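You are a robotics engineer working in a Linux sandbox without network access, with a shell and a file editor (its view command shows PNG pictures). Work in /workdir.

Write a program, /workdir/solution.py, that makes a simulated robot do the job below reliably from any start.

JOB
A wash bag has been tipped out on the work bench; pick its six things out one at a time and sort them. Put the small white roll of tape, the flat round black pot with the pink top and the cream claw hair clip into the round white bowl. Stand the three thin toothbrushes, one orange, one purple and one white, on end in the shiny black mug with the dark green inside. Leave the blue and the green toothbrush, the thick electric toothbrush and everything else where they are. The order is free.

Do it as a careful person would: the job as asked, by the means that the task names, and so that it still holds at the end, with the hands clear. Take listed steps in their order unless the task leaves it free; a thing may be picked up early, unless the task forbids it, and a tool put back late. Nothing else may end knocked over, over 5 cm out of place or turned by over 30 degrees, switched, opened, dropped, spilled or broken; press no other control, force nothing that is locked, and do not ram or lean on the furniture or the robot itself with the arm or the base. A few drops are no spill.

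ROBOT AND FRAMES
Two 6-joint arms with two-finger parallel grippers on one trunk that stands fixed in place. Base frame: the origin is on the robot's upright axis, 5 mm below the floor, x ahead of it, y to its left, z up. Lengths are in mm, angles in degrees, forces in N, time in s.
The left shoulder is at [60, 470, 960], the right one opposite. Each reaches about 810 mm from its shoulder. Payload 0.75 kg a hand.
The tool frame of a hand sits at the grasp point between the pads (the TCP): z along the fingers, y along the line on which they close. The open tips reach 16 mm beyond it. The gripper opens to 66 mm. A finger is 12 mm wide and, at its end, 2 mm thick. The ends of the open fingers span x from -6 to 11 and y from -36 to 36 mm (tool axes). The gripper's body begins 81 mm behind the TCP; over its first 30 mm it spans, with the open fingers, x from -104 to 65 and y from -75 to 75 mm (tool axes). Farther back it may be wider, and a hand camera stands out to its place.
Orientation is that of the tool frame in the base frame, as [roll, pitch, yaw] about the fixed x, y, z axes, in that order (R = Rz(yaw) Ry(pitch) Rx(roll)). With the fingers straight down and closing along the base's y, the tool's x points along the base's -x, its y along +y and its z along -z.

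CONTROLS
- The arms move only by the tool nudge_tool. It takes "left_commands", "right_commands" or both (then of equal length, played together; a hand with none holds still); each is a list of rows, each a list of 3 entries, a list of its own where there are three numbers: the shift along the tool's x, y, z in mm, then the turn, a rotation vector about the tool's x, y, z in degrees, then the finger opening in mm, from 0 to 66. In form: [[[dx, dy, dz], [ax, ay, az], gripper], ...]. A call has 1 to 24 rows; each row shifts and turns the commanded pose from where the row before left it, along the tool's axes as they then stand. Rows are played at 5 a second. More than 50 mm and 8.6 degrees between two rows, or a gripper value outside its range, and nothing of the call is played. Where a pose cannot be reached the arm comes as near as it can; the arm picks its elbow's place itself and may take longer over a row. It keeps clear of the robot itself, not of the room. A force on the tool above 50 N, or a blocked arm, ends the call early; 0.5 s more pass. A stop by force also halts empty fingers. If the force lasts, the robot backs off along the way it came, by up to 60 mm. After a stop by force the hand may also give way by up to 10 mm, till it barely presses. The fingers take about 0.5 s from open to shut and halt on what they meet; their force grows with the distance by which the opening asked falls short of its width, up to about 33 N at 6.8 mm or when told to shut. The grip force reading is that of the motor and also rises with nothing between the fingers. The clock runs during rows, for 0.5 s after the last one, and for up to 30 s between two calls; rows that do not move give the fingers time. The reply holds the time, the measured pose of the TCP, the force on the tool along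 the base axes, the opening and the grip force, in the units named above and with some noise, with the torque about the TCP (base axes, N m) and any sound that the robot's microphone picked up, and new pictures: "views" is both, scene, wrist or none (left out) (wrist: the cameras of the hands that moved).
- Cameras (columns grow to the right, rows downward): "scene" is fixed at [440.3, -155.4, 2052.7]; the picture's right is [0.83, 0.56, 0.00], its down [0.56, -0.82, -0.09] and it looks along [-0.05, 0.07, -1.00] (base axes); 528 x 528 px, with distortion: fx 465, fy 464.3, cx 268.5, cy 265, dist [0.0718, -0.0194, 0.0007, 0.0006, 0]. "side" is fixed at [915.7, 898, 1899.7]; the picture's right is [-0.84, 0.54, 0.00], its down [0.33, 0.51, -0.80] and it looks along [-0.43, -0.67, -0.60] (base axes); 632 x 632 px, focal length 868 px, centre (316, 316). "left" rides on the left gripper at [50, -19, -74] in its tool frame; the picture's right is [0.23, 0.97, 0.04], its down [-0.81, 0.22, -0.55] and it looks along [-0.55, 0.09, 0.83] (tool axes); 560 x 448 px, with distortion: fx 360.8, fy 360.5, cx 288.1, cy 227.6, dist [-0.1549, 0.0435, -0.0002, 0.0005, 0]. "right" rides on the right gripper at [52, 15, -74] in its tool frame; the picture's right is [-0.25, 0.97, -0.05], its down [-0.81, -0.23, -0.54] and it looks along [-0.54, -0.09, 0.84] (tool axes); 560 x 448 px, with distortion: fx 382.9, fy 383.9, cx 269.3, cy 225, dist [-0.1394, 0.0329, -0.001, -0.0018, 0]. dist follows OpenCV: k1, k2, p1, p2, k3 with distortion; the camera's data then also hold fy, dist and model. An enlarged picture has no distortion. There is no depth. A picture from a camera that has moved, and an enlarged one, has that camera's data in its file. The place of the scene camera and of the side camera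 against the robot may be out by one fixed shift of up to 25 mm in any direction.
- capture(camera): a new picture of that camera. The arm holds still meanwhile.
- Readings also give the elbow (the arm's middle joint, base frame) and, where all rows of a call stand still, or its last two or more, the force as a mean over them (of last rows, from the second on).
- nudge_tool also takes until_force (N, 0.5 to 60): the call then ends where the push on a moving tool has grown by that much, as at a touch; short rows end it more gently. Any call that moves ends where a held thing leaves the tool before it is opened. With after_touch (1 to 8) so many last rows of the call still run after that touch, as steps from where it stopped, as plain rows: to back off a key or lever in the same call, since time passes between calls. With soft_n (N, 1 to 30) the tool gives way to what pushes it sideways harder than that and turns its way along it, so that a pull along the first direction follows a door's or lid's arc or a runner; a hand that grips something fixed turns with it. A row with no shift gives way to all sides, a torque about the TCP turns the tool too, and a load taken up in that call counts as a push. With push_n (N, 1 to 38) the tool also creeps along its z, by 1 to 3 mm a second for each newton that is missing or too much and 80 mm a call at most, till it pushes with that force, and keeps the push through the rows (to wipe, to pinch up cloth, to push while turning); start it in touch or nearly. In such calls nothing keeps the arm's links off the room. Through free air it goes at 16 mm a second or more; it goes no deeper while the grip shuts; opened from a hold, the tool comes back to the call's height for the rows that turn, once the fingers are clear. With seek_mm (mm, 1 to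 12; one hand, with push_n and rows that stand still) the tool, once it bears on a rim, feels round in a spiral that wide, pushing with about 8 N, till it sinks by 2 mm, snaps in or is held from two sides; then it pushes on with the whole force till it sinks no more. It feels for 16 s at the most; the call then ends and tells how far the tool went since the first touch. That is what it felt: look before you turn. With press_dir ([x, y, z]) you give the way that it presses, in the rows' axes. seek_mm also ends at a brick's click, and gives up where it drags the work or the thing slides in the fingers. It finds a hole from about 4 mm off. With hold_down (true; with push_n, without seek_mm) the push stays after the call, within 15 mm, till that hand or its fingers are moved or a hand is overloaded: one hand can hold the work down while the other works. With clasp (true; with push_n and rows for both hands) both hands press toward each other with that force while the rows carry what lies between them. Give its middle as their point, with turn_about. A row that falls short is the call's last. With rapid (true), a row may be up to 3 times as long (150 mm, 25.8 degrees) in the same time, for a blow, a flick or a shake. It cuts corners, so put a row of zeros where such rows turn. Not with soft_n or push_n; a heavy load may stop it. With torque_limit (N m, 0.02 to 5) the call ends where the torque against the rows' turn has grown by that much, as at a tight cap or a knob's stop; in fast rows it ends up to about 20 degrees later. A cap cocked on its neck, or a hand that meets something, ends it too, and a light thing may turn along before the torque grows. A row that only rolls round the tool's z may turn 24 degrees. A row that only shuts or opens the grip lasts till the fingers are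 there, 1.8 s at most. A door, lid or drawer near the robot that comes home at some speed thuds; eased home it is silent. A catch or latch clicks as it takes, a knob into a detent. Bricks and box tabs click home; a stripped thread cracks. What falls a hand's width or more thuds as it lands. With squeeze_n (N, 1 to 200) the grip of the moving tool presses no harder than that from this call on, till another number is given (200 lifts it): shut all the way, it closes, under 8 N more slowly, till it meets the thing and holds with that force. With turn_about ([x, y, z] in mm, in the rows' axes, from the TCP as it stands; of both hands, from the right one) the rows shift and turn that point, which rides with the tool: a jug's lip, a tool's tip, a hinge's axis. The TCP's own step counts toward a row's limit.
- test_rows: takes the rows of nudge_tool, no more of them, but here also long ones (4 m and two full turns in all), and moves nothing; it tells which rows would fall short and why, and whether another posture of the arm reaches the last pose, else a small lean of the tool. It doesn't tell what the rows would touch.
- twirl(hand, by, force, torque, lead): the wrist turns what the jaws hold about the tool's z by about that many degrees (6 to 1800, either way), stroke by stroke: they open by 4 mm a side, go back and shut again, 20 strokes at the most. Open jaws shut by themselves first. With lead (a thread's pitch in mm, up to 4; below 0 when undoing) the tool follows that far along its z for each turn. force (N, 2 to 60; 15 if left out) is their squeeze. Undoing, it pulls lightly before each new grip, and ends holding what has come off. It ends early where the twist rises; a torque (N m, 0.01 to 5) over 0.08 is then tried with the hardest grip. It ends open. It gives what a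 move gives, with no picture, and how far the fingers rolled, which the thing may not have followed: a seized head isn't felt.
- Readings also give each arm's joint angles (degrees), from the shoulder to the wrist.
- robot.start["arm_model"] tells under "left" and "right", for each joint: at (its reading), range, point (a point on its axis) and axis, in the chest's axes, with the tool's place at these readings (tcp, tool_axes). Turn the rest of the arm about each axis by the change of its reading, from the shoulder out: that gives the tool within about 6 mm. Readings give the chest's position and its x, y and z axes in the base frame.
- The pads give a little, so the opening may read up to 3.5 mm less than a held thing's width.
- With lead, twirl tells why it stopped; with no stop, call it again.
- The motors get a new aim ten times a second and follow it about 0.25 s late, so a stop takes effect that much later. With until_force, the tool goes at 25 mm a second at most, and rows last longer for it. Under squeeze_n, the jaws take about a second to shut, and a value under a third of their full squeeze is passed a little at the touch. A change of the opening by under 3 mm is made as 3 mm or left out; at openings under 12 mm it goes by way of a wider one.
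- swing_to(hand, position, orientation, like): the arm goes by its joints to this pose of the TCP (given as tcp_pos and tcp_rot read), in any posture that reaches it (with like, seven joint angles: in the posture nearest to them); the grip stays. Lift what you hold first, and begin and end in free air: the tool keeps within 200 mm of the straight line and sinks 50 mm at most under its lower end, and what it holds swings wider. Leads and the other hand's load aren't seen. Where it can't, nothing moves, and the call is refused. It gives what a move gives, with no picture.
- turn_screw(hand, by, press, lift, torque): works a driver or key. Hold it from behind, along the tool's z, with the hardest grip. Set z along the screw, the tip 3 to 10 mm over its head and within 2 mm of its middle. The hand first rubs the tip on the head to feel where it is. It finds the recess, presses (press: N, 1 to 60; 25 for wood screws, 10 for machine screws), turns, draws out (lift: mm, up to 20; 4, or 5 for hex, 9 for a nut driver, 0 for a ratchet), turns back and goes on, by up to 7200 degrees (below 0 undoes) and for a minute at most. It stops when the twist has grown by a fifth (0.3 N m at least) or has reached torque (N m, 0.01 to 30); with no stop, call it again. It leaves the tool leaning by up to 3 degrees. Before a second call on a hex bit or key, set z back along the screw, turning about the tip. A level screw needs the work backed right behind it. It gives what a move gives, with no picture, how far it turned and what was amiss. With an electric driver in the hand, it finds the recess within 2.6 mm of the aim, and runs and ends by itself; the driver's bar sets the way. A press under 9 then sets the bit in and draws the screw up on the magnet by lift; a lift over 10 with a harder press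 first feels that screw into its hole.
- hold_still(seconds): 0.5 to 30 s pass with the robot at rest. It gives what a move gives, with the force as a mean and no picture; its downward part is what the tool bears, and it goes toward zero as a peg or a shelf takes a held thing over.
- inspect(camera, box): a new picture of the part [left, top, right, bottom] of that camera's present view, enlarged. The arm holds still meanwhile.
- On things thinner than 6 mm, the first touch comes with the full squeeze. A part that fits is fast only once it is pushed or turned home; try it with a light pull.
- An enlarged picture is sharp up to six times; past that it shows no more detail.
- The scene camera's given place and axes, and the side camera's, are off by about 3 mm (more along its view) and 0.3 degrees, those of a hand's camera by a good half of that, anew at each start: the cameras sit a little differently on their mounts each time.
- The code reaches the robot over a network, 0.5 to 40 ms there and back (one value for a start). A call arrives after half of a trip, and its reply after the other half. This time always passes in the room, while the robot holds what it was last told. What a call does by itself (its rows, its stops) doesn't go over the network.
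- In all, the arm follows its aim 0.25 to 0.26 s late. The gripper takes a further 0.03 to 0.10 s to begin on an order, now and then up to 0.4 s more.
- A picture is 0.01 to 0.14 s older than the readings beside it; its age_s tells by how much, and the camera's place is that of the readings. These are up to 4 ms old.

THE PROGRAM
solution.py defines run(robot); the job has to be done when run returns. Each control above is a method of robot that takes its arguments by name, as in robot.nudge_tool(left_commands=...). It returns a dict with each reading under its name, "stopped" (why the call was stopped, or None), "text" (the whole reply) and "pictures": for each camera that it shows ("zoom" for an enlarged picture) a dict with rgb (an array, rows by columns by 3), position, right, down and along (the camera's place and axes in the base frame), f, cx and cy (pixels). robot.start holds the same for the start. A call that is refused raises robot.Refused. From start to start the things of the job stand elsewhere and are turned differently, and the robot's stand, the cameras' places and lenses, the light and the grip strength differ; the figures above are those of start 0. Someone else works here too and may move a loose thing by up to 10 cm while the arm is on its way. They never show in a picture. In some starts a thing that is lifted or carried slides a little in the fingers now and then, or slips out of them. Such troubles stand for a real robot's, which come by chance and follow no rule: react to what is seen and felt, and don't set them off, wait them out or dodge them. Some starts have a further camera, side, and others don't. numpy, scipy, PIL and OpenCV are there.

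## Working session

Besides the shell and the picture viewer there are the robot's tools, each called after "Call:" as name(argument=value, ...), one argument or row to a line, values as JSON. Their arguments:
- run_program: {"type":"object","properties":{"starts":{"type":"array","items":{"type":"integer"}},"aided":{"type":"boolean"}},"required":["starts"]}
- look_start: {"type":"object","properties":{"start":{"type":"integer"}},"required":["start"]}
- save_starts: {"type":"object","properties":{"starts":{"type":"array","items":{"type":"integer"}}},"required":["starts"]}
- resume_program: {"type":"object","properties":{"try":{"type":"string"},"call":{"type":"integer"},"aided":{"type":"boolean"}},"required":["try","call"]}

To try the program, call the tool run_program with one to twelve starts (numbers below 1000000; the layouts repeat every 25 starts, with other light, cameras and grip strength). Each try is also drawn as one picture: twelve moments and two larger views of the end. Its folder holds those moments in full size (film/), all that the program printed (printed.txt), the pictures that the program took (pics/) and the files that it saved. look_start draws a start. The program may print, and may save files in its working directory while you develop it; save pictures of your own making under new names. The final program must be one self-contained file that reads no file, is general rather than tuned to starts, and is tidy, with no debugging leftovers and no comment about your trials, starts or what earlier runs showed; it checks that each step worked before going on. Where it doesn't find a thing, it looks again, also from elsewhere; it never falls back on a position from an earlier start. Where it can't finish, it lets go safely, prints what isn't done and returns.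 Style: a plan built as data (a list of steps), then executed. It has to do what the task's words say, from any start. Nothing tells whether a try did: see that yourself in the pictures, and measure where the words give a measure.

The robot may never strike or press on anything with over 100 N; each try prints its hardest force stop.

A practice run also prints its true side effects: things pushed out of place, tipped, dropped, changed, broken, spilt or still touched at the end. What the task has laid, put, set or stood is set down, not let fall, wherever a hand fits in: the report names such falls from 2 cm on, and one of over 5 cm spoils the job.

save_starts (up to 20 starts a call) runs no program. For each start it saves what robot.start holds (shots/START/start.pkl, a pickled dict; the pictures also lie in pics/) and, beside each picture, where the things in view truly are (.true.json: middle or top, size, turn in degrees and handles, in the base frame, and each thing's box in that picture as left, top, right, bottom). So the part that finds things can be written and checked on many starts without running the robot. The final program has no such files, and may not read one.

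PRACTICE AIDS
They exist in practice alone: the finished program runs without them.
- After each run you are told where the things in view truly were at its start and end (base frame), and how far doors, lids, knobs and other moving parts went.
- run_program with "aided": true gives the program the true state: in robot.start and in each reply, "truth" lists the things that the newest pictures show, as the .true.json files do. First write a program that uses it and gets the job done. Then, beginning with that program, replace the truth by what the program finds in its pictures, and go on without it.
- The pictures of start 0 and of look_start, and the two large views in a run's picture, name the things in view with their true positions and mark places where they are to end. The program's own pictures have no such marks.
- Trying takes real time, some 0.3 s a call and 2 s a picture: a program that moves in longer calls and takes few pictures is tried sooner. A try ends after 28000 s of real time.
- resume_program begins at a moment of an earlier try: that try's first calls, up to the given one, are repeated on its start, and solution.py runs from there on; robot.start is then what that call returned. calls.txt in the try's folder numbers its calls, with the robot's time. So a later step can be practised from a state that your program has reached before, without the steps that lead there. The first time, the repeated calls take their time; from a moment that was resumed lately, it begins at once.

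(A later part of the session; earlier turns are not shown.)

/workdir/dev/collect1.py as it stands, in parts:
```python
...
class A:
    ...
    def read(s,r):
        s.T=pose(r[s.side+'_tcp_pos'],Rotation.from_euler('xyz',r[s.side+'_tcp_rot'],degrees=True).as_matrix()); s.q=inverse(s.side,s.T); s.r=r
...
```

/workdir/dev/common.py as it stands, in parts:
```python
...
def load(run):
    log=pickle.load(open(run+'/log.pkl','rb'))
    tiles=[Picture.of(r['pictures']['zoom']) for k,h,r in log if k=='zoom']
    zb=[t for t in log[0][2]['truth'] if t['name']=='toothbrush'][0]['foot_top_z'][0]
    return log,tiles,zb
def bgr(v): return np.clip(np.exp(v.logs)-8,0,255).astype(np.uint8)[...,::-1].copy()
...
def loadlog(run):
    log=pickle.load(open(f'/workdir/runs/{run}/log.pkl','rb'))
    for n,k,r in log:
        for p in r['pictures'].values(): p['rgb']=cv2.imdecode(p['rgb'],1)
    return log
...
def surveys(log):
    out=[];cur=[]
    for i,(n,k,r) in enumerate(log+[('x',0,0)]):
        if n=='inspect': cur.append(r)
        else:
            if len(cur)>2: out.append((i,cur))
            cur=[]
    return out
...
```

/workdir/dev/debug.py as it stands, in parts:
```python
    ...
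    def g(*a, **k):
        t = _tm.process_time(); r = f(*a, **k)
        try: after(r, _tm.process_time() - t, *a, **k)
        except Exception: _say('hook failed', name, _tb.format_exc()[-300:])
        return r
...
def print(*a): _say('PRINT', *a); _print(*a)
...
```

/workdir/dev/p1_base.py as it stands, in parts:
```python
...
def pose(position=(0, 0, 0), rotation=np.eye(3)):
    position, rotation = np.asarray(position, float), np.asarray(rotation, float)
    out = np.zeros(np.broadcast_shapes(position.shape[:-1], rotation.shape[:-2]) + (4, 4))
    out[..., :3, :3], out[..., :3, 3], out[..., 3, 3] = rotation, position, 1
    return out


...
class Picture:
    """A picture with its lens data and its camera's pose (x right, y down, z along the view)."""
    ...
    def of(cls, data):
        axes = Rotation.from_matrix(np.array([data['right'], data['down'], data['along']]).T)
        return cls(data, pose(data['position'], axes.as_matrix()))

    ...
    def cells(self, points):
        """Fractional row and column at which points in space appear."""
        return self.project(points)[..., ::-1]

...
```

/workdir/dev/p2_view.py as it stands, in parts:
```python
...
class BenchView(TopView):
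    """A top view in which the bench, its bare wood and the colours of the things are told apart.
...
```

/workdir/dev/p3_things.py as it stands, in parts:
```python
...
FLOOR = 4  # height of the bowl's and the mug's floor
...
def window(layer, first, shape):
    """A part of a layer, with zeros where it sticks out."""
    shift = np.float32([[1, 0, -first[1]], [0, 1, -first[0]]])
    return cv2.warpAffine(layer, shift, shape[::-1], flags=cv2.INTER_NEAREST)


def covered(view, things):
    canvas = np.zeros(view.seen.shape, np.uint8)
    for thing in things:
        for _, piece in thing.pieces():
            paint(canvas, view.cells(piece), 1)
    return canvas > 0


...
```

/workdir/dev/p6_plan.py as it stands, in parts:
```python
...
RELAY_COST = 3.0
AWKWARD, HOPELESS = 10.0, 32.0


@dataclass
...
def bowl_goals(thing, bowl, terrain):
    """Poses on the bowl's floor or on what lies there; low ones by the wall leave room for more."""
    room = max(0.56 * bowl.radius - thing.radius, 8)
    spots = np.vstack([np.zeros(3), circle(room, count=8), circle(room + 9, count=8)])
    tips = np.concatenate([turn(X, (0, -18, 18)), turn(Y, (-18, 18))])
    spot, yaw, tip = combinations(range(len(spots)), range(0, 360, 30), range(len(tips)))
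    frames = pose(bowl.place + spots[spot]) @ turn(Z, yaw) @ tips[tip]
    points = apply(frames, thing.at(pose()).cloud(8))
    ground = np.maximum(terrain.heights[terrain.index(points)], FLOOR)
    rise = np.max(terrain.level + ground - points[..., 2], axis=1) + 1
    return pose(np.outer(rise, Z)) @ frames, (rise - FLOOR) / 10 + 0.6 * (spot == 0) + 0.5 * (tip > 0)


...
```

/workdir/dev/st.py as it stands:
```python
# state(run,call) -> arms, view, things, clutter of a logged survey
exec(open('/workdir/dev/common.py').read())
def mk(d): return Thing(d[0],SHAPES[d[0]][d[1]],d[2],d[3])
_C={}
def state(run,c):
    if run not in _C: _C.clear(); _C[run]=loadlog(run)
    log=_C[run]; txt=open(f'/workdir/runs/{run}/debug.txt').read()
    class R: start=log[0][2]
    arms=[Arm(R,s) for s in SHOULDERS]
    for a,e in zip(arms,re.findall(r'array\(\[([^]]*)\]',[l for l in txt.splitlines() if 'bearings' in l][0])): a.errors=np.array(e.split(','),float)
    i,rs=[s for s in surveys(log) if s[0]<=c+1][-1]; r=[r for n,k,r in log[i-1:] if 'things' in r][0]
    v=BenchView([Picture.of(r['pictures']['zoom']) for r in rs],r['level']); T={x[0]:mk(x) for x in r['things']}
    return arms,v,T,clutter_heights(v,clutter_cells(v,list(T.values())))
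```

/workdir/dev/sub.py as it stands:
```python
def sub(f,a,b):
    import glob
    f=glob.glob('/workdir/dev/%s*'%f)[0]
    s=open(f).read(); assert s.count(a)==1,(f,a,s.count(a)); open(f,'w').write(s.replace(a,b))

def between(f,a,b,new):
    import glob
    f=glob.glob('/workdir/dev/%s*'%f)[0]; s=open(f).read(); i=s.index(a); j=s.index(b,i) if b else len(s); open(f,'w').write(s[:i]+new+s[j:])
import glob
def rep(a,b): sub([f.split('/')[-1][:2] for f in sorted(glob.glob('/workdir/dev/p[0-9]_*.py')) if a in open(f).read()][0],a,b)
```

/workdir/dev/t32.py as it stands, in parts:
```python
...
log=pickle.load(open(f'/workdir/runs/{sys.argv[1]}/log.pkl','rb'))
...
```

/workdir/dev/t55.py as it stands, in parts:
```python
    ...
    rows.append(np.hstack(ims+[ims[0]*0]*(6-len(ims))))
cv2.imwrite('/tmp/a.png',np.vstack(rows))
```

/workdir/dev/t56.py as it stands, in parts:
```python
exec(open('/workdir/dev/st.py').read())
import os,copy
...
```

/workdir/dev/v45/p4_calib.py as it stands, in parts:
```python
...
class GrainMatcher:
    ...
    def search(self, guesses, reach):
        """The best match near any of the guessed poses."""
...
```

Call:
run_program(
  starts=[509,1016,1017,1018,1021,1022,1024,223],
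  aided=true,
)

```text
start 509: the program ran to its end; ended at 383 s after 256 calls; force stops 0; side effects: none; picture: runs/030_start509/film.png
truly, at the start (base frame, mm): tape roll middle [459.0, -77.0, 918.0], turned 67.0 degrees; washing bowl middle [398.0, 143.0, 939.0], turned 148.0 degrees; gel pot middle [368.0, -44.0, 915.0], turned 11.0 degrees; hair clip middle [339.0, -123.0, 927.0], turned 162.0 degrees; toothbrush middle [516.0, -108.0, 913.0], turned 84.0 degrees; tooth mug middle [420.0, -441.0, 957.0], turned 44.0 degrees; toothbrush middle [483.0, -120.0, 913.0], turned 88.0 degrees; toothbrush middle [443.0, -132.0, 913.0], turned 98.0 degrees; fifth hair clip jaw middle [346.0, -108.0, 926.0], turned to -0.0 degrees (shut 0.0, open 45.0); cleaning cloth middle [433.0, 490.0, 908.0], its own corners [[530.0, 419.0, 908.0], [504.0, 581.0, 908.0], [341.0, 558.0, 908.0], [367.0, 396.0, 908.0]], 100% lying open; folded glasses middle [482.0, 675.0, 926.0], turned -101.0 degrees; pill crusher lever middle [623.0, -385.0, 1005.0], turned to -75.0 degrees (shut -75.0, open 0.0); battery tester slider middle [631.0, -174.0, 935.0], slid to -0.0 (shut 0.0, open 15.0)
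truly, at the end (base frame, mm): tape roll middle [400.0, 117.0, 918.0], turned -90.0 degrees; washing bowl middle [401.0, 144.0, 939.0], turned 149.0 degrees; gel pot middle [402.0, 166.0, 927.0], turned 157.0 degrees; hair clip middle [397.0, 115.0, 950.0], turned 168.0 degrees; toothbrush middle [428.0, -420.0, 992.0], turned 92.0 degrees; tooth mug middle [420.0, -440.0, 957.0], turned 44.0 degrees; toothbrush middle [383.0, -436.0, 1004.0], turned 174.0 degrees; toothbrush middle [412.0, -421.0, 991.0], turned 96.0 degrees; cleaning cloth middle [433.0, 490.0, 908.0], its own corners [[530.0, 419.0, 908.0], [504.0, 581.0, 908.0], [341.0, 558.0, 908.0], [367.0, 396.0, 908.0]], 100% lying open; pill crusher lever middle [623.0, -385.0, 1005.0], turned to -75.0 degrees (shut -75.0, open 0.0); tablet middle [613.0, -613.0, 912.0], turned -125.0 degrees
truly, parts that move: fifth hair clip jaw turns from 0 (shut) to 45 (open) degrees: -0 at the start, -0 to 45 on the way, -0 at the end; pill crusher lever turns from -75 (shut) to 0 (open) degrees: -75 at the start, -75 to -75 on the way, -75 at the end; battery tester slider slides from 0 (shut) to 15 (open) mm: -0 at the start, -0 to -0 on the way, -0 at the end
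the fingers did not close on the tape

start 1016: the program ran to its end; ended at 406 s after 303 calls; force stops 0; side effects: none; picture: runs/030_start1016/film.png
truly, at the start (base frame, mm): tape roll middle [499.0, -105.0, 926.0], turned 87.0 degrees; washing bowl middle [492.0, 242.0, 940.0], turned -169.0 degrees; gel pot middle [380.0, -18.0, 917.0], turned -24.0 degrees; hair clip middle [388.0, -178.0, 929.0], turned 163.0 degrees; toothbrush middle [553.0, -135.0, 916.0], turned 91.0 degrees; tooth mug middle [443.0, -387.0, 960.0], turned 137.0 degrees; toothbrush middle [511.0, -122.0, 916.0], turned 87.0 degrees; toothbrush middle [476.0, -119.0, 916.0], turned 87.0 degrees; fifth hair clip jaw middle [395.0, -164.0, 928.0], turned to -0.0 degrees (shut 0.0, open 45.0); cleaning cloth middle [475.0, 479.0, 911.0], its own corners [[570.0, 407.0, 911.0], [548.0, 569.0, 911.0], [385.0, 550.0, 911.0], [408.0, 387.0, 912.0]], 100% lying open; folded glasses middle [529.0, 663.0, 930.0], turned -102.0 degrees; water jug middle [676.0, 475.0, 971.0], turned 124.0 degrees; battery tester slider middle [647.0, -214.0, 938.0], slid to -0.0 (shut 0.0, open 15.0)
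truly, at the end (base frame, mm): tape roll middle [514.0, 247.0, 921.0], turned 1.0 degrees; washing bowl middle [491.0, 241.0, 940.0], turned -168.0 degrees; gel pot middle [471.0, 232.0, 930.0], turned -74.0 degrees; hair clip middle [513.0, 265.0, 951.0], turned -60.0 degrees; toothbrush middle [417.0, -387.0, 997.0], turned 137.0 degrees; tooth mug middle [443.0, -387.0, 960.0], turned 137.0 degrees; toothbrush middle [451.0, -364.0, 994.0], turned 101.0 degrees; toothbrush middle [428.0, -366.0, 996.0], turned 91.0 degrees; cleaning cloth middle [475.0, 479.0, 911.0], its own corners [[570.0, 407.0, 911.0], [548.0, 569.0, 911.0], [385.0, 550.0, 911.0], [408.0, 387.0, 912.0]], 100% lying open; second monday morning lid middle [373.0, -859.0, 929.0], turned to -0.0 degrees (shut 0.0, open 115.0); tablet middle [573.0, -645.0, 915.0], turned -111.0 degrees; tablet middle [585.0, -613.0, 915.0], turned -111.0 degrees; second tuesday morning lid middle [373.0, -887.0, 929.0], turned to -0.0 degrees (shut 0.0, open 115.0); tablet middle [598.0, -581.0, 915.0], turned -111.0 degrees; tablet dish middle [602.0, -620.0, 914.0], turned -111.0 degrees; second wednesday morning lid middle [374.0, -915.0, 929.0], turned to -0.0 degrees (shut 0.0, open 115.0)
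truly, parts that move: fifth hair clip jaw turns from 0 (shut) to 45 (open) degrees: -0 at the start, -0 to -0 on the way, -0 at the end; battery tester slider slides from 0 (shut) to 15 (open) mm: -0 at the start, -0 to -0 on the way, -0 at the end; second monday morning lid turns from 0 (shut) to 115 (open) degrees: -0 at the start, -0 to -0 on the way, -0 at the end; second tuesday morning lid turns from 0 (shut) to 115 (open) degrees: -0 at the start, -0 to -0 on the way, -0 at the end; second wednesday morning lid turns from 0 (shut) to 115 (open) degrees: -0 at the start, -0 to -0 on the way, -0 at the end; pill crusher lever turns from -75 (shut) to 0 (open) degrees: -75 at the start, -75 to -75 on the way, -75 at the end

start 1017: the program ran to its end; ended at 286 s after 173 calls; force stops 0; side effects: none; picture: runs/030_start1017/film.png
truly, at the start (base frame, mm): tape roll middle [438.0, 44.0, 836.0], turned 93.0 degrees; washing bowl middle [386.0, 251.0, 848.0], turned 47.0 degrees; gel pot middle [339.0, 46.0, 828.0], turned -175.0 degrees; hair clip middle [378.0, -57.0, 838.0], turned -85.0 degrees; toothbrush middle [515.0, -21.0, 827.0], turned 108.0 degrees; tooth mug middle [396.0, -186.0, 868.0], turned -37.0 degrees; toothbrush middle [464.0, 17.0, 827.0], turned 97.0 degrees; toothbrush middle [421.0, 16.0, 827.0], turned 88.0 degrees; fifth hair clip jaw middle [365.0, -57.0, 838.0], turned to -0.0 degrees (shut 0.0, open 45.0); pill crusher lever middle [577.0, -217.0, 912.0], turned to -75.0 degrees (shut -75.0, open 0.0); rechargeable battery middle [513.0, 124.0, 830.0], turned -56.0 degrees; rechargeable battery middle [536.0, 140.0, 830.0], turned -56.0 degrees; saline bottle cap middle [641.0, -122.0, 921.0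], turned -135.0 degrees; battery tray middle [547.0, 148.0, 827.0], turned -56.0 degrees; rechargeable battery middle [560.0, 156.0, 830.0], turned -56.0 degrees; rechargeable battery middle [583.0, 172.0, 830.0], turned -56.0 degrees
truly, at the end (base frame, mm): tape roll middle [385.0, 267.0, 831.0], turned -78.0 degrees; washing bowl middle [386.0, 251.0, 848.0], turned 47.0 degrees; gel pot middle [386.0, 251.0, 847.0], turned 179.0 degrees; hair clip middle [355.0, 226.0, 860.0], turned 126.0 degrees; toothbrush middle [394.0, -207.0, 900.0], turned -60.0 degrees; tooth mug middle [396.0, -186.0, 868.0], turned -37.0 degrees; toothbrush middle [414.0, -195.0, 899.0], turned -54.0 degrees; toothbrush middle [407.0, -202.0, 896.0], turned -61.0 degrees; cleaning cloth middle [368.0, 571.0, 823.0], its own corners [[460.0, 514.0, 823.0], [426.0, 659.0, 823.0], [280.0, 627.0, 823.0], [314.0, 481.0, 824.0]], 100% lying open; second monday morning lid middle [393.0, -652.0, 839.0], turned to -0.0 degrees (shut 0.0, open 115.0); second tuesday morning lid middle [396.0, -677.0, 839.0], turned to -0.0 degrees (shut 0.0, open 115.0); second wednesday morning lid middle [399.0, -702.0, 839.0], turned to -0.0 degrees (shut 0.0, open 115.0); second thursday morning lid middle [402.0, -726.0, 839.0], turned to -0.0 degrees (shut 0.0, open 115.0); morning pill organiser middle [405.0, -726.0, 829.0], turned -83.0 degrees; second friday morning lid middle [405.0, -751.0, 839.0], turned to -0.0 degrees (shut 0.0, open 115.0); second saturday morning lid middle [408.0, -776.0, 839.0], turned to -0.0 degrees (shut 0.0, open 115.0)
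truly, parts that move: fifth hair clip jaw turns from 0 (shut) to 45 (open) degrees: -0 at the start, -0 to 3.1 on the way, -0 at the end; pill crusher lever turns from -75 (shut) to 0 (open) degrees: -75 at the start, -75 to -75 on the way, -75 at the end; second monday morning lid turns from 0 (shut) to 115 (open) degrees: -0 at the start, -0 to -0 on the way, -0 at the end; second tuesday morning lid turns from 0 (shut) to 115 (open) degrees: -0 at the start, -0 to -0 on the way, -0 at the end; second wednesday morning lid turns from 0 (shut) to 115 (open) degrees: -0 at the start, -0 to -0 on the way, -0 at the end; second thursday morning lid turns from 0 (shut) to 115 (open) degrees: -0 at the start, -0 to -0 on the way, -0 at the end; battery tester slider slides from 0 (shut) to 13 (open) mm: -0 at the start, -0 to -0 on the way, -0 at the end; second friday morning lid turns from 0 (shut) to 115 (open) degrees: -0 at the start, -0 to -0 on the way, -0 at the end

start 1018: the program ran to its end; ended at 308 s after 213 calls; force stops 0; side effects: none; picture: runs/030_start1018/film.png
truly, at the start (base frame, mm): tape roll middle [454.0, -17.0, 911.0], turned 96.0 degrees; washing bowl middle [434.0, 210.0, 923.0], turned -53.0 degrees; gel pot middle [342.0, -6.0, 902.0], turned -141.0 degrees; hair clip middle [338.0, -159.0, 913.0], turned -122.0 degrees; toothbrush middle [528.0, -86.0, 901.0], turned -69.0 degrees; tooth mug middle [542.0, -391.0, 946.0], turned 110.0 degrees; toothbrush middle [468.0, -49.0, 901.0], turned 98.0 degrees; toothbrush middle [431.0, -47.0, 901.0], turned 93.0 degrees; fifth hair clip jaw middle [327.0, -150.0, 912.0], turned to -0.0 degrees (shut 0.0, open 45.0); cleaning cloth middle [346.0, 557.0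, 897.0], its own corners [[450.0, 500.0, 897.0], [404.0, 657.0, 897.0], [246.0, 613.0, 896.0], [292.0, 456.0, 897.0]], 100% lying open; water jug middle [577.0, 528.0, 956.0], turned 102.0 degrees; saline bottle cap middle [623.0, -156.0, 1005.0], turned -118.0 degrees; folded glasses middle [371.0, 747.0, 915.0], turned -94.0 degrees; comb middle [564.0, 340.0, 896.0], turned -75.0 degrees; saline bottle middle [623.0, -156.0, 952.0], turned -118.0 degrees; scarf ring middle [529.0, 714.0, 902.0], turned 96.0 degrees
truly, at the end (base frame, mm): tape roll middle [421.0, 196.0, 906.0], turned -115.0 degrees; washing bowl middle [434.0, 210.0, 923.0], turned -53.0 degrees; gel pot middle [435.0, 210.0, 923.0], turned -143.0 degrees; hair clip middle [418.0, 181.0, 944.0], turned -122.0 degrees; toothbrush middle [557.0, -408.0, 980.0], turned -24.0 degrees; tooth mug middle [542.0, -391.0, 946.0], turned 110.0 degrees; toothbrush middle [567.0, -376.0, 986.0], turned 4.0 degrees; toothbrush middle [563.0, -396.0, 976.0], turned -20.0 degrees; cleaning cloth middle [346.0, 557.0, 897.0], its own corners [[450.0, 500.0, 897.0], [404.0, 657.0, 897.0], [246.0, 613.0, 896.0], [292.0, 456.0, 897.0]], 100% lying open; folded glasses middle [371.0, 747.0, 915.0], turned -94.0 degrees; second monday morning lid middle [444.0, -783.0, 915.0], turned to -0.0 degrees (shut 0.0, open 115.0); water jug middle [577.0, 528.0, 956.0], turned 102.0 degrees; second tuesday morning lid middle [449.0, -810.0, 915.0], turned to -0.0 degrees (shut 0.0, open 115.0); scarf ring middle [529.0, 714.0, 902.0], turned 96.0 degrees; second wednesday morning lid middle [454.0, -837.0, 915.0], turned to -0.0 degrees (shut 0.0, open 115.0); second thursday morning lid middle [458.0, -864.0, 915.0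], turned to -0.0 degrees (shut 0.0, open 115.0)
truly, parts that move: fifth hair clip jaw turns from 0 (shut) to 45 (open) degrees: -0 at the start, -0 to 2.5 on the way, -0 at the end; second monday morning lid turns from 0 (shut) to 115 (open) degrees: -0 at the start, -0 to -0 on the way, -0 at the end; second tuesday morning lid turns from 0 (shut) to 115 (open) degrees: -0 at the start, -0 to -0 on the way, -0 at the end; second wednesday morning lid turns from 0 (shut) to 115 (open) degrees: -0 at the start, -0 to -0 on the way, -0 at the end; second thursday morning lid turns from 0 (shut) to 115 (open) degrees: -0 at the start, -0 to -0 on the way, -0 at the end; battery tester slider slides from 0 (shut) to 15 (open) mm: -0 at the start, -0 to -0 on the way, -0 at the end; pill crusher lever turns from -75 (shut) to 0 (open) degrees: -75 at the start, -75 to -75 on the way, -75 at the end; dental drawer slides from 0 (shut) to 345 (open) mm: 0 at the start, 0 to 0 on the way, 0 at the end

start 1021: the program ran to its end; ended at 377 s after 273 calls; force stops 0; side effects: none; picture: runs/030_start1021/film.png
truly, at the start (base frame, mm): tape roll middle [465.0, -35.0, 912.0], turned 92.0 degrees; washing bowl middle [383.0, 155.0, 927.0], turned -82.0 degrees; gel pot middle [333.0, -34.0, 904.0], turned 19.0 degrees; hair clip middle [366.0, -210.0, 915.0], turned 146.0 degrees; toothbrush middle [513.0, -64.0, 902.0], turned 88.0 degrees; tooth mug middle [521.0, -298.0, 946.0], turned 80.0 degrees; toothbrush middle [479.0, -52.0, 902.0], turned 88.0 degrees; toothbrush middle [443.0, -66.0, 902.0], turned 94.0 degrees; fifth hair clip jaw middle [377.0, -199.0, 915.0], turned to -0.0 degrees (shut 0.0, open 45.0); cleaning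 cloth middle [403.0, 538.0, 897.0], its own corners [[502.0, 474.0, 897.0], [469.0, 632.0, 897.0], [310.0, 602.0, 897.0], [343.0, 443.0, 898.0]], 100% lying open; folded glasses middle [443.0, 723.0, 915.0], turned -98.0 degrees; comb middle [575.0, 339.0, 896.0], turned -116.0 degrees; water jug middle [653.0, 559.0, 957.0], turned 85.0 degrees; saline bottle cap middle [690.0, -240.0, 1003.0], turned -56.0 degrees; scarf ring middle [596.0, 671.0, 902.0], turned 92.0 degrees; battery tester slider middle [632.0, -48.0, 924.0], slid to -0.0 (shut 0.0, open 14.0)
truly, at the end (base frame, mm): tape roll middle [410.0, 157.0, 907.0], turned 126.0 degrees; washing bowl middle [384.0, 154.0, 927.0], turned -82.0 degrees; gel pot middle [362.0, 155.0, 916.0], turned -102.0 degrees; hair clip middle [351.0, 139.0, 944.0], turned 67.0 degrees; toothbrush middle [545.0, -304.0, 988.0], turned 36.0 degrees; tooth mug middle [521.0, -298.0, 946.0], turned 80.0 degrees; toothbrush middle [506.0, -279.0, 981.0], turned 96.0 degrees; toothbrush middle [528.0, -275.0, 980.0], turned 104.0 degrees; cleaning cloth middle [403.0, 538.0, 897.0], its own corners [[502.0, 474.0, 897.0], [469.0, 632.0, 897.0], [310.0, 602.0, 897.0], [343.0, 443.0, 898.0]], 100% lying open; second monday morning lid middle [393.0, -782.0, 916.0], turned to -0.0 degrees (shut 0.0, open 115.0); second tuesday morning lid middle [396.0, -811.0, 916.0], turned to -0.0 degrees (shut 0.0, open 115.0); second wednesday morning lid middle [398.0, -839.0, 916.0], turned to -0.0 degrees (shut 0.0, open 115.0); second thursday morning lid middle [401.0, -868.0, 916.0], turned to -0.0 degrees (shut 0.0, open 115.0); tablet middle [579.0, -510.0, 901.0], turned -79.0 degrees; tablet middle [585.0, -540.0, 901.0], turned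 -79.0 degrees; tablet middle [591.0, -571.0, 901.0], turned -79.0 degrees
truly, parts that move: fifth hair clip jaw turns from 0 (shut) to 45 (open) degrees: -0 at the start, -0 to -0 on the way, -0 at the end; battery tester slider slides from 0 (shut) to 14 (open) mm: -0 at the start, -0 to -0 on the way, -0 at the end; second monday morning lid turns from 0 (shut) to 115 (open) degrees: -0 at the start, -0 to -0 on the way, -0 at the end; second tuesday morning lid turns from 0 (shut) to 115 (open) degrees: -0 at the start, -0 to -0 on the way, -0 at the end; second wednesday morning lid turns from 0 (shut) to 115 (open) degrees: -0 at the start, -0 to -0 on the way, -0 at the end; second thursday morning lid turns from 0 (shut) to 115 (open) degrees: -0 at the start, -0 to -0 on the way, -0 at the end; pill crusher lever turns from -75 (shut) to 0 (open) degrees: -75 at the start, -75 to -75 on the way, -75 at the end
the fingers did not close on the orange toothbrush

start 1022: the program ran to its end; ended at 334 s after 266 calls; force stops 0; side effects: none; picture: runs/030_start1022/film.png
truly, at the start (base frame, mm): tape roll middle [450.0, -125.0, 917.0], turned 84.0 degrees; washing bowl middle [402.0, 150.0, 931.0], turned 178.0 degrees; gel pot middle [359.0, -46.0, 909.0], turned 26.0 degrees; hair clip middle [358.0, -324.0, 920.0], turned 53.0 degrees; toothbrush middle [498.0, -158.0, 907.0], turned 81.0 degrees; tooth mug middle [460.0, -481.0, 952.0], turned 118.0 degrees; toothbrush middle [465.0, -157.0, 907.0], turned 83.0 degrees; toothbrush middle [435.0, -141.0, 907.0], turned 84.0 degrees; fifth hair clip jaw middle [368.0, -335.0, 919.0], turned to -0.0 degrees (shut 0.0, open 45.0); cleaning cloth middle [461.0, 459.0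, 903.0], its own corners [[552.0, 382.0, 903.0], [539.0, 545.0, 903.0], [375.0, 535.0, 902.0], [388.0, 371.0, 903.0]], 100% lying open; saline bottle cap middle [590.0, -255.0, 1002.0], turned -88.0 degrees; pill crusher lever middle [589.0, -412.0, 1000.0], turned to -75.0 degrees (shut -75.0, open 0.0); folded glasses middle [524.0, 640.0, 921.0], turned -106.0 degrees; saline bottle middle [590.0, -255.0, 953.0], turned -88.0 degrees; water jug middle [650.0, 450.0, 963.0], turned 58.0 degrees; pill crusher middle [607.0, -447.0, 921.0], turned 28.0 degrees
truly, at the end (base frame, mm): tape roll middle [404.0, 152.0, 912.0], turned 90.0 degrees; washing bowl middle [401.0, 148.0, 931.0], turned 178.0 degrees; gel pot middle [402.0, 167.0, 929.0], turned 140.0 degrees; hair clip middle [396.0, 116.0, 937.0], turned -106.0 degrees; toothbrush middle [450.0, -519.0, 990.0], turned -83.0 degrees; tooth mug middle [467.0, -496.0, 952.0], turned 122.0 degrees; toothbrush middle [491.0, -510.0, 990.0], turned -43.0 degrees; toothbrush middle [467.0, -517.0, 986.0], turned -76.0 degrees; cleaning cloth middle [461.0, 459.0, 903.0], its own corners [[552.0, 382.0, 903.0], [539.0, 545.0, 903.0], [375.0, 535.0, 902.0], [388.0, 371.0, 903.0]], 100% lying open; tablet middle [494.0, -615.0, 907.0], turned -101.0 degrees; tablet middle [488.0, -646.0, 907.0], turned -101.0 degrees; tablet middle [482.0, -677.0, 907.0], turned -101.0 degrees; folded glasses middle [524.0, 640.0, 921.0], turned -106.0 degrees; tablet dish middle [507.0, -649.0, 906.0], turned -101.0 degrees; tablet middle [531.0, -622.0, 907.0], turned -101.0 degrees; tablet middle [525.0, -653.0, 907.0], turned -101.0 degrees
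truly, parts that move: fifth hair clip jaw turns from 0 (shut) to 45 (open) degrees: -0 at the start, -0 to -0 on the way, -0 at the end; pill crusher lever turns from -75 (shut) to 0 (open) degrees: -75 at the start, -75 to -75 on the way, -75 at the end; battery tester slider slides from 0 (shut) to 15 (open) mm: -0 at the start, -0 to -0 on the way, -0 at the end
the orange toothbrush is no longer where it was

start 1024: the program ran to its end; ended at 344 s after 257 calls; force stops 0; side effects: none; picture: runs/030_start1024/film.png
truly, at the start (base frame, mm): tape roll middle [424.0, -139.0, 831.0], turned 95.0 degrees; washing bowl middle [455.0, 162.0, 848.0], turned -34.0 degrees; gel pot middle [331.0, -69.0, 828.0], turned -17.0 degrees; hair clip middle [345.0, -241.0, 838.0], turned -126.0 degrees; toothbrush middle [487.0, -204.0, 826.0], turned -92.0 degrees; tooth mug middle [319.0, -362.0, 867.0], turned 175.0 degrees; toothbrush middle [442.0, -175.0, 826.0], turned 81.0 degrees; toothbrush middle [398.0, -156.0, 826.0], turned 89.0 degrees; fifth hair clip jaw middle [335.0, -231.0, 837.0], turned to -0.0 degrees (shut 0.0, open 45.0); saline bottle cap middle [567.0, -253.0, 913.0], turned -65.0 degrees; pill crusher lever middle [503.0, -435.0, 911.0], turned to -75.0 degrees (shut -75.0, open 0.0); saline bottle middle [567.0, -253.0, 868.0], turned -65.0 degrees; pill crusher middle [495.0, -470.0, 839.0], turned -13.0 degrees; battery tester middle [620.0, -170.0, 833.0], turned -39.0 degrees; rechargeable battery middle [606.0, 21.0, 830.0], turned -111.0 degrees; battery tester slider middle [657.0, -178.0, 847.0], slid to -0.0 (shut 0.0, open 13.0)
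truly, at the end (base frame, mm): tape roll middle [453.0, 160.0, 831.0], turned 17.0 degrees; washing bowl middle [455.0, 162.0, 848.0], turned -34.0 degrees; gel pot middle [466.0, 152.0, 847.0], turned 10.0 degrees; hair clip middle [424.0, 150.0, 863.0], turned 68.0 degrees; toothbrush middle [299.0, -342.0, 905.0], turned 152.0 degrees; tooth mug middle [319.0, -361.0, 867.0], turned 175.0 degrees; toothbrush middle [294.0, -358.0, 903.0], turned 164.0 degrees; toothbrush middle [307.0, -379.0, 896.0], turned -140.0 degrees; pill crusher lever middle [503.0, -435.0, 911.0], turned to -75.0 degrees (shut -75.0, open 0.0); tablet middle [490.0, -599.0, 826.0], turned -77.0 degrees; cleaning cloth middle [423.0, 390.0, 822.0], its own corners [[507.0, 321.0, 822.0], [493.0, 470.0, 822.0], [343.0, 459.0, 822.0], [358.0, 309.0, 823.0]], 100% lying open; second monday morning lid middle [278.0, -827.0, 839.0], turned to -0.0 degrees (shut 0.0, open 115.0); tablet middle [497.0, -630.0, 826.0], turned -77.0 degrees; pill crusher middle [495.0, -470.0, 839.0], turned -13.0 degrees; tablet middle [504.0, -661.0, 826.0], turned -77.0 degrees; tablet middle [521.0, -592.0, 826.0], turned -77.0 degrees
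truly, parts that move: fifth hair clip jaw turns from 0 (shut) to 45 (open) degrees: -0 at the start, -0 to 25.7 on the way, -0 at the end; pill crusher lever turns from -75 (shut) to 0 (open) degrees: -75 at the start, -75 to -75 on the way, -75 at the end; battery tester slider slides from 0 (shut) to 13 (open) mm: -0 at the start, -0 to -0 on the way, -0 at the end; dental drawer slides from 0 (shut) to 316 (open) mm: 0 at the start, 0 to 0 on the way, 0 at the end; tablet drawer slides from 0 (shut) to 316 (open) mm: 0 at the start, 0 to 0 on the way, 0 at the end; second monday morning lid turns from 0 (shut) to 115 (open) degrees: -0 at the start, -0 to -0 on the way, -0 at the end

start 223: the program ran to its end; ended at 397 s after 301 calls; force stops 0; side effects: hair clip was let fall 3 cm into its place; picture: runs/030_start223/film.png
truly, at the start (base frame, mm): tape roll middle [521.0, -112.0, 930.0], turned 18.0 degrees; washing bowl middle [445.0, 109.0, 939.0], turned -51.0 degrees; gel pot middle [455.0, -131.0, 917.0], turned -171.0 degrees; hair clip middle [372.0, -154.0, 928.0], turned 175.0 degrees; toothbrush middle [547.0, -151.0, 916.0], turned 81.0 degrees; tooth mug middle [496.0, -384.0, 961.0], turned -164.0 degrees; toothbrush middle [598.0, -167.0, 916.0], turned -87.0 degrees; toothbrush middle [495.0, -163.0, 916.0], turned 93.0 degrees; cleaning cloth middle [465.0, 461.0, 912.0], its own corners [[564.0, 392.0, 912.0], [535.0, 554.0, 912.0], [372.0, 528.0, 912.0], [401.0, 365.0, 912.0]], 100% lying open; fifth hair clip jaw middle [375.0, -140.0, 928.0], turned to -0.0 degrees (shut 0.0, open 45.0); folded glasses middle [511.0, 649.0, 930.0], turned -100.0 degrees
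truly, at the end (base frame, mm): tape roll middle [472.0, 103.0, 934.0], turned -119.0 degrees; washing bowl middle [442.0, 108.0, 939.0], turned -51.0 degrees; gel pot middle [436.0, 110.0, 921.0], turned 58.0 degrees; hair clip middle [417.0, 101.0, 938.0], turned 119.0 degrees; toothbrush middle [526.0, -377.0, 1001.0], turned 78.0 degrees; tooth mug middle [504.0, -396.0, 961.0], turned -162.0 degrees; toothbrush middle [485.0, -386.0, 996.0], turned 124.0 degrees; toothbrush middle [502.0, -370.0, 998.0], turned 135.0 degrees; cleaning cloth middle [465.0, 461.0, 912.0], its own corners [[564.0, 392.0, 912.0], [535.0, 554.0, 912.0], [372.0, 528.0, 912.0], [401.0, 365.0, 912.0]], 100% lying open; second monday morning lid middle [417.0, -886.0, 931.0], turned to -0.0 degrees (shut 0.0, open 115.0)
truly, parts that move: fifth hair clip jaw turns from 0 (shut) to 45 (open) degrees: -0 at the start, -0 to 2.3 on the way, -0 at the end; second monday morning lid turns from 0 (shut) to 115 (open) degrees: -0 at the start, -0 to -0 on the way, -0 at the end; battery tester slider slides from 0 (shut) to 15 (open) mm: -0 at the start, -0 to -0 on the way, -0 at the end; pill crusher lever turns from -75 (shut) to 0 (open) degrees: -75 at the start, -75 to -75 on the way, -75 at the end; dental drawer slides from 0 (shut) to 348 (open) mm: 0 at the start, 0 to 0 on the way, 0 at the end; tablet drawer slides from 0 (shut) to 348 (open) mm: 0 at the start, 0 to 0 on the way, 0 at the end
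the fingers did not get down beside the tape
```

```bash
cd /workdir; awk '/MOVE clip left final/{f=1} f{print} /new_area/{if(f)exit}' runs/030_start223/debug.txt | cut -c1-200; cat > dev/t57.py <<'E'
# bowl crops at the surveys after each arrival, with believed outlines
exec(open('/workdir/dev/st.py').read())
rows=[]
for d in sorted(glob.glob(f'/workdir/runs/{sys.argv[1]}*')):
    run=d.split('/')[-1]; log=loadlog(run); ims=[]; last=0
    for i,rs in surveys(log)[1:]:
        r=[r for n,k,r in log[i-1:] if 'things' in r][0]; T={x[0]:mk(x) for x in r['things']}; b=T['bowl']
        ins=[t for n,t in T.items() if n in('tape','pot','clip') and np.hypot(*(t.place-b.place)[:2])<60]
        if len(ins)==last: continue
        last=len(ins); v=BenchView([Picture.of(x['pictures']['zoom']) for x in rs],r['level'])
        rr,c=v.cells(b.place+40*Z).astype(int); W=lambda a,i=1:cv2.resize(window(a,(rr-90,c-90),(180,180)),(150,150),interpolation=i)
        a=W(bgr(v))
        for t in ins: cv2.drawContours(a,cv2.findContours(W(covered(v,[t]).astype(np.uint8),0),0,1)[0],-1,(0,160,0),1)
        cv2.putText(a,run[9:],(2,12),0,.4,(0,0,255)); ims.append(a)
    rows.append(np.vstack((ims+[ims[0]*0]*3)[:3]))
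cv2.imwrite('/tmp/a.png',np.hstack(rows))
E
OMP_NUM_THREADS=1 python3 dev/t57.py 030; cat dev/t32.py
```

```text
# t32.py RUN lo hi name : readings and truth of a thing
exec(open('/workdir/dev/common.py').read())
log=pickle.load(open(f'/workdir/runs/{sys.argv[1]}/log.pkl','rb'))
for i in range(int(sys.argv[2]),int(sys.argv[3])+1):
    n,k,r=log[i]
    if n!='nudge_tool': continue
    side='left' if 'left_commands' in k else 'right'
    T=rpose(r,side)
    tr=[(np.array(t['centre']).round().tolist(),round(t.get('tilt',0)),round(t.get('turn',0))) for t in r.get('truth') or [] if t['name']==sys.argv[4]]
    print(i,'%.1f'%r['clock'],len(k[side+'_commands']),(T@pose(PAD))[:3,3],T[:3,2].round(2).tolist(),'o',r[side+'_opening'],'gf',r[side+'_gripper_force'],'F',r[side+'_force'],tr)
```

View /tmp/a.png

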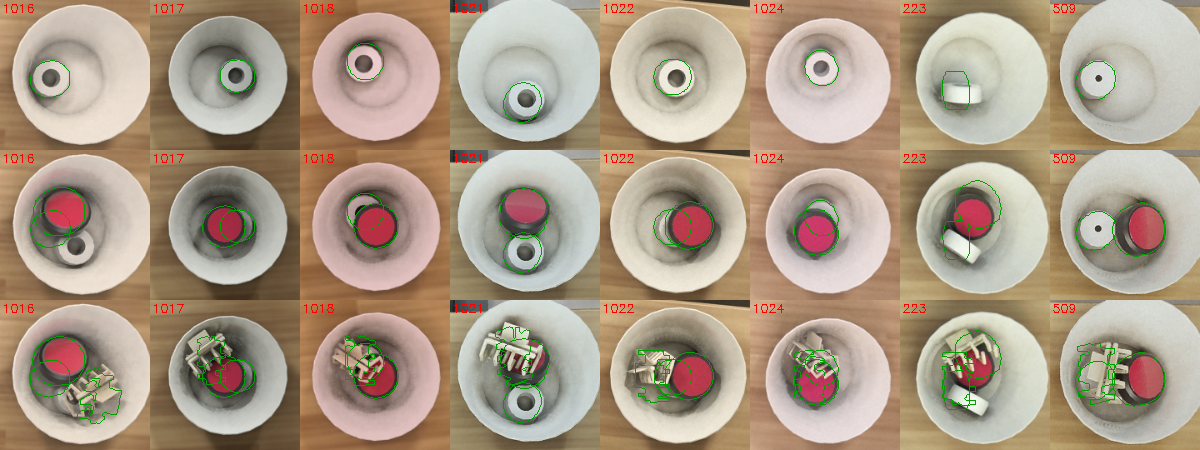

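```bash
cd /workdir && grep -h "MOVE pot\|MOVE clip\|pot\*" runs/030_start223/debug.txt | sed 's/view.*tape/ tape/' | cut -c1-220 | head -6; cat > dev/t58.py <<'E'
import pickle,glob,numpy as np,re
out=[]
for f in sorted(glob.glob('/workdir/runs/0[123]*/log.pkl')):
    run=f.split('/')[-2]
    if int(run[:3]) not in (12,13,14,18,23,24,26,30): continue
    log=pickle.load(open(f,'rb')); T={}
    for n,k,r in log:
        for t in r.get('truth') or []: T[t['name']]=t
    if 'washing bowl' not in T: continue
    b=T['washing bowl']; g=re.findall(r'MOVE clip \w+ final.*goal \[(.*)\]',open(f[:-7]+'debug.txt').read()); lv=float(re.search(r'level ([\d.]+)',open(f[:-7]+'debug.txt').read()).group(1))
    c=T['hair clip']; out.append((c['centre'][2]-b['foot_top_z'][1],round(np.hypot(*np.subtract(c['centre'],b['centre'])[:2])/b['size'][0]*2,2),round(float(g[-1].split()[-1])-lv) if g else 0,run))
for o in sorted(out)[::-1][:12]: print(*o)
print(len(out),np.percentile([o[0] for o in out],[0,25,50,75,100]),np.percentile([o[2] for o in out],[0,25,50,75,90,100]))
E
python3 dev/t58.py
```

```text
[106 142s] MOVE pot right relay cost 7.7 1.0s grasp [0.  0.  6.9] [0.0, 0.0, -1.0] open 66 q [42. 36. 62. -3. 80. 37.] [51. 43. 49. -3. 86. -9.] goal [405. -60. 926.]
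[131 171s] MOVE pot left final cost 4.2 0.5s grasp [0.  0.  8.8] [0.13, -0.48, -0.87] open 66 q [-63.  46.  49.  22.  67. 121.] [-40.  41.  48. -13. 100. -26.] goal [413. 102. 953.]
[161 207s]  tape*~~[452,83,4]/0 pot*[412,103,29]/5
[161 207s] MOVE clip right final cost 5.0 1.0s grasp [ 6.9  0.  32.5] [-0.31, 0.0, -0.95] open 56 q [  41.   29.   70.   10.   92. -135.] [56. 39. 51.  1. 53. -6.] goal [433.  80. 969.]
[191 246s]  tape*~~[452,83,4]/0 pot*[412,103,29]/5 clip*[433,80,52]/1
[219 282s]  tape*~~[452,83,4]/0 pot*[412,103,29]/5 clip*[433,80,52]/1 oran*[482,-364,77]/120
192.0 5.79 39 014_start218
-4.0 0.47 41 013_start124
-6.0 0.49 37 023_start1026
-6.0 0.49 36 024_start1026
-7.0 0.46 39 023_start1019
-7.0 0.46 37 014_start219
-9.0 0.48 38 013_start101
-9.0 0.45 39 030_start1018
-10.0 0.47 38 018_start323
-11.0 0.43 36 026_start1026
-14.0 0.47 38 030_start1024
-14.0 0.46 39 024_start1023
56 [-43.  -26.  -20.5 -15.  192. ] [14. 26. 30. 38. 39. 44.]
```

```bash
cd /workdir && python3 - <<'E'
exec(open('dev/sub.py').read())
rep("return pose(np.outer(rise, Z)) @ frames, (rise - FLOOR) / 10 + 0.6 * (spot == 0) + 0.5 * (tip > 0)","""costs = (rise - FLOOR) / 10 + 0.6 * (spot == 0) + 0.5 * (tip > 0)
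    return pose(np.outer(np.minimum(rise, HEAP), Z)) @ frames, costs""")
rep("AWKWARD, HOPELESS = 10.0, 32.0\n","AWKWARD, HOPELESS = 10.0, 32.0\nHEAP = 38  # two flat things on the bowl's floor; nothing is let go from higher up\n")
E
for r in 509 1021 223; do grep -B12 -A2 -m1 "PRINT" runs/030_start$r/debug.txt | grep -v "sight" | cut -c1-230; echo; done
```

```text
[26 49s] view 6.6s bowl[397,151,0]/2 mug[419,-435,0]/-11 pot[366,-37,0]/7 purp[482,-113,0]/88 whit[515,-102,0]/84 clip[341,-109,0]/163 tape~[459,-70,8]/0 oran[442,-126,0]/98
[26 49s] bearings 27.1s level 910.0 [(3, array([ 0.3,  0. ,  0. ,  0.3,  1.5, -1.4,  2.3,  4.2,  7.7])), (4, array([-0.4, -0.1, -0.1,  3.1,  1.7, -4. ,  5.8, -0.2,  6.9]))]
[26 49s] MOVE tape left final cost 4.8 3.1s grasp [ 0.   0.  14.2] [0.25, -0.43, -0.87] open 57 q [-52.  46.  50. -10.  49.  13.] [ -45.   30.   71.    4.   93. -132.] goal [379. 169. 922.]
[29 72s]   snapped tape [-4.5  1.9  0. ] 0.77 vis 0.58 was 0.52
[31 74s]   creep 11 miss [-0.   0.3  0.3] turn [-0.4  0.6 -0.3]
[32 75s]   creep 4 miss [ 1.3 -0.9  1.1] turn [-1.2 -0.  -0.3]
[33 76s]   creep 0 miss [-0.2  0.4 -1.7] turn [-0.9  0.1 -0.3]
[34 77s]   grip 0 -> 0.0
[36 79s]   grip 57 -> 57.2
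[37 81s] PRINT the fingers did not close on the tape
[44 87s]   new_area bowl 0
[44 87s] view 1.1s bowl[397,151,0]/2 mug[419,-435,0]/-11 pot[366,-37,0]/7 oran[441,-125,0]/97 purp[524,-128,0]/82 whit[545,-111,0]/78 clip[341,-109,0]/163 tape~[478,-159,0]/0

[108 160s]   creep 0 miss [ 0.1 -0.7  0.5] turn [0.2 0.4 0.2]
[110 162s]   grip 58 -> 57.5
[121 171s]   new_area bowl 3679
[121 171s] view 0.7s bowl[392,162,0]/-18 mug[527,-293,0]/34 oran[450,-60,0]/94 purp[487,-45,0]/89 whit[520,-57,0]/88 tape*[415,162,4]/0 pot*[375,162,14]/0 clip*[376,146,35]/0
[121 171s] MOVE orange toothbrush right final cost 3.0 2.3s grasp [20.5  0.   8.5] [0.0, -0.17, -0.98] open 25 q [ 51.  45.  49. -10.  81. -46.] [   0.   23.   92.   68.   83. -121.] goal [ 505. -274. 1011.]
[123 182s]   snapped orange toothbrush [-0.9 -0.9  0. ] 0.92 vis 0.37 was 0.75
[124 183s]   creep 15 miss [-0.5 -0.8 -0.2] turn [-0.5  0.5 -0.1]
[125 184s]   creep 4 miss [-0.1 -0.4 -0.4] turn [ 0.3 -0.1 -0. ]
[126 185s]   creep 0 miss [ 0.2 -0.9  0. ] turn [ 0.3 -0.3 -0.1]
[127 186s]   grip 0 -> 0.0
[129 188s]   grip 25 -> 25.0
[130 190s] PRINT the fingers did not close on the orange toothbrush
[139 195s] view 1.7s bowl[392,162,0]/-18 mug[527,-293,0]/34 oran[412,-25,0]/93 purp[487,-45,0]/89 whit[520,-57,0]/88 tape*[415,162,4]/0 pot*[375,162,14]/0 clip*[376,146,35]/0
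[139 195s] MOVE orange toothbrush right final cost 3.1 2.3s grasp [20.3  0.   8.4] [0.0, -0.17, -0.98] open 25 q [ 56.  47.  46. -10.  84. -40.] [   0.   23.   92.   68.   83. -121.] goal [ 505. -274. 1010.]

[43 83s]   creep 32 miss [-0.9 -0.8 -2.5] turn [-2.5  2.2  0.6]
[44 84s]   creep 10 miss [0.8 0.4 3.2] turn [-0.3  0.2  0. ]
[45 84s]   creep 0 miss [-0.6 -0.9 -3.6] turn [-0.4  0.4  0. ]
[45 84s]   creep 0 miss [-0.6 -0.9 -3.6] turn [-0.4  0.4  0. ]
[47 86s]   grip 35 -> 35.4
[58 93s] view 0.3s bowl[436,103,0]/22 mug[488,-391,0]/14 pot[446,-137,0]/4 tape~~[406,-19,0]/90 oran[486,-167,0]/93 purp[590,-176,0]/-87 whit[539,-156,0]/81 clip[364,-154,0]/-5
[58 93s] MOVE tape left final cost 1.9 0.6s grasp [ 0.  0. 27.] [-0.16, -0.17, -0.97] open 36 q [-54.  44.  45.  -0.  77.  35.] [-42.  30.  69.  -3.  67.  47.] goal [450.  89. 930.]
[60 101s]   snapped tape [-0.2 -1.9  0. ] 0.93 vis 0.83 was 0.68
[61 102s]   creep 26 miss [ 0.5  0.4 -0.5] turn [ 1.7  2.  -0. ]
[62 103s]   creep 4 miss [ 0.2  1.5 -2.4] turn [0.4 1.  0. ]
[65 105s]   creep 0 miss [-0.1  0.1  7.3] turn [-0.5  0.3  0. ]
[65 105s] PRINT the fingers did not get down beside the tape
[76 111s] view 0.3s bowl[436,103,0]/22 mug[488,-391,0]/14 pot[446,-137,0]/4 tape~~[406,-19,0]/90 oran[486,-167,0]/93 purp[590,-176,0]/-87 whit[539,-156,0]/81 clip[364,-154,0]/-5
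[76 111s] MOVE tape left final cost 2.1 0.6s grasp [ 0.  0. 27.] [-0.16, -0.17, -0.97] open 36 q [ -54.   43.   47.   -0.   76. -145.] [ -42.   31.   67.   -3.   68. -133.] goal [456.  83. 930.]
```

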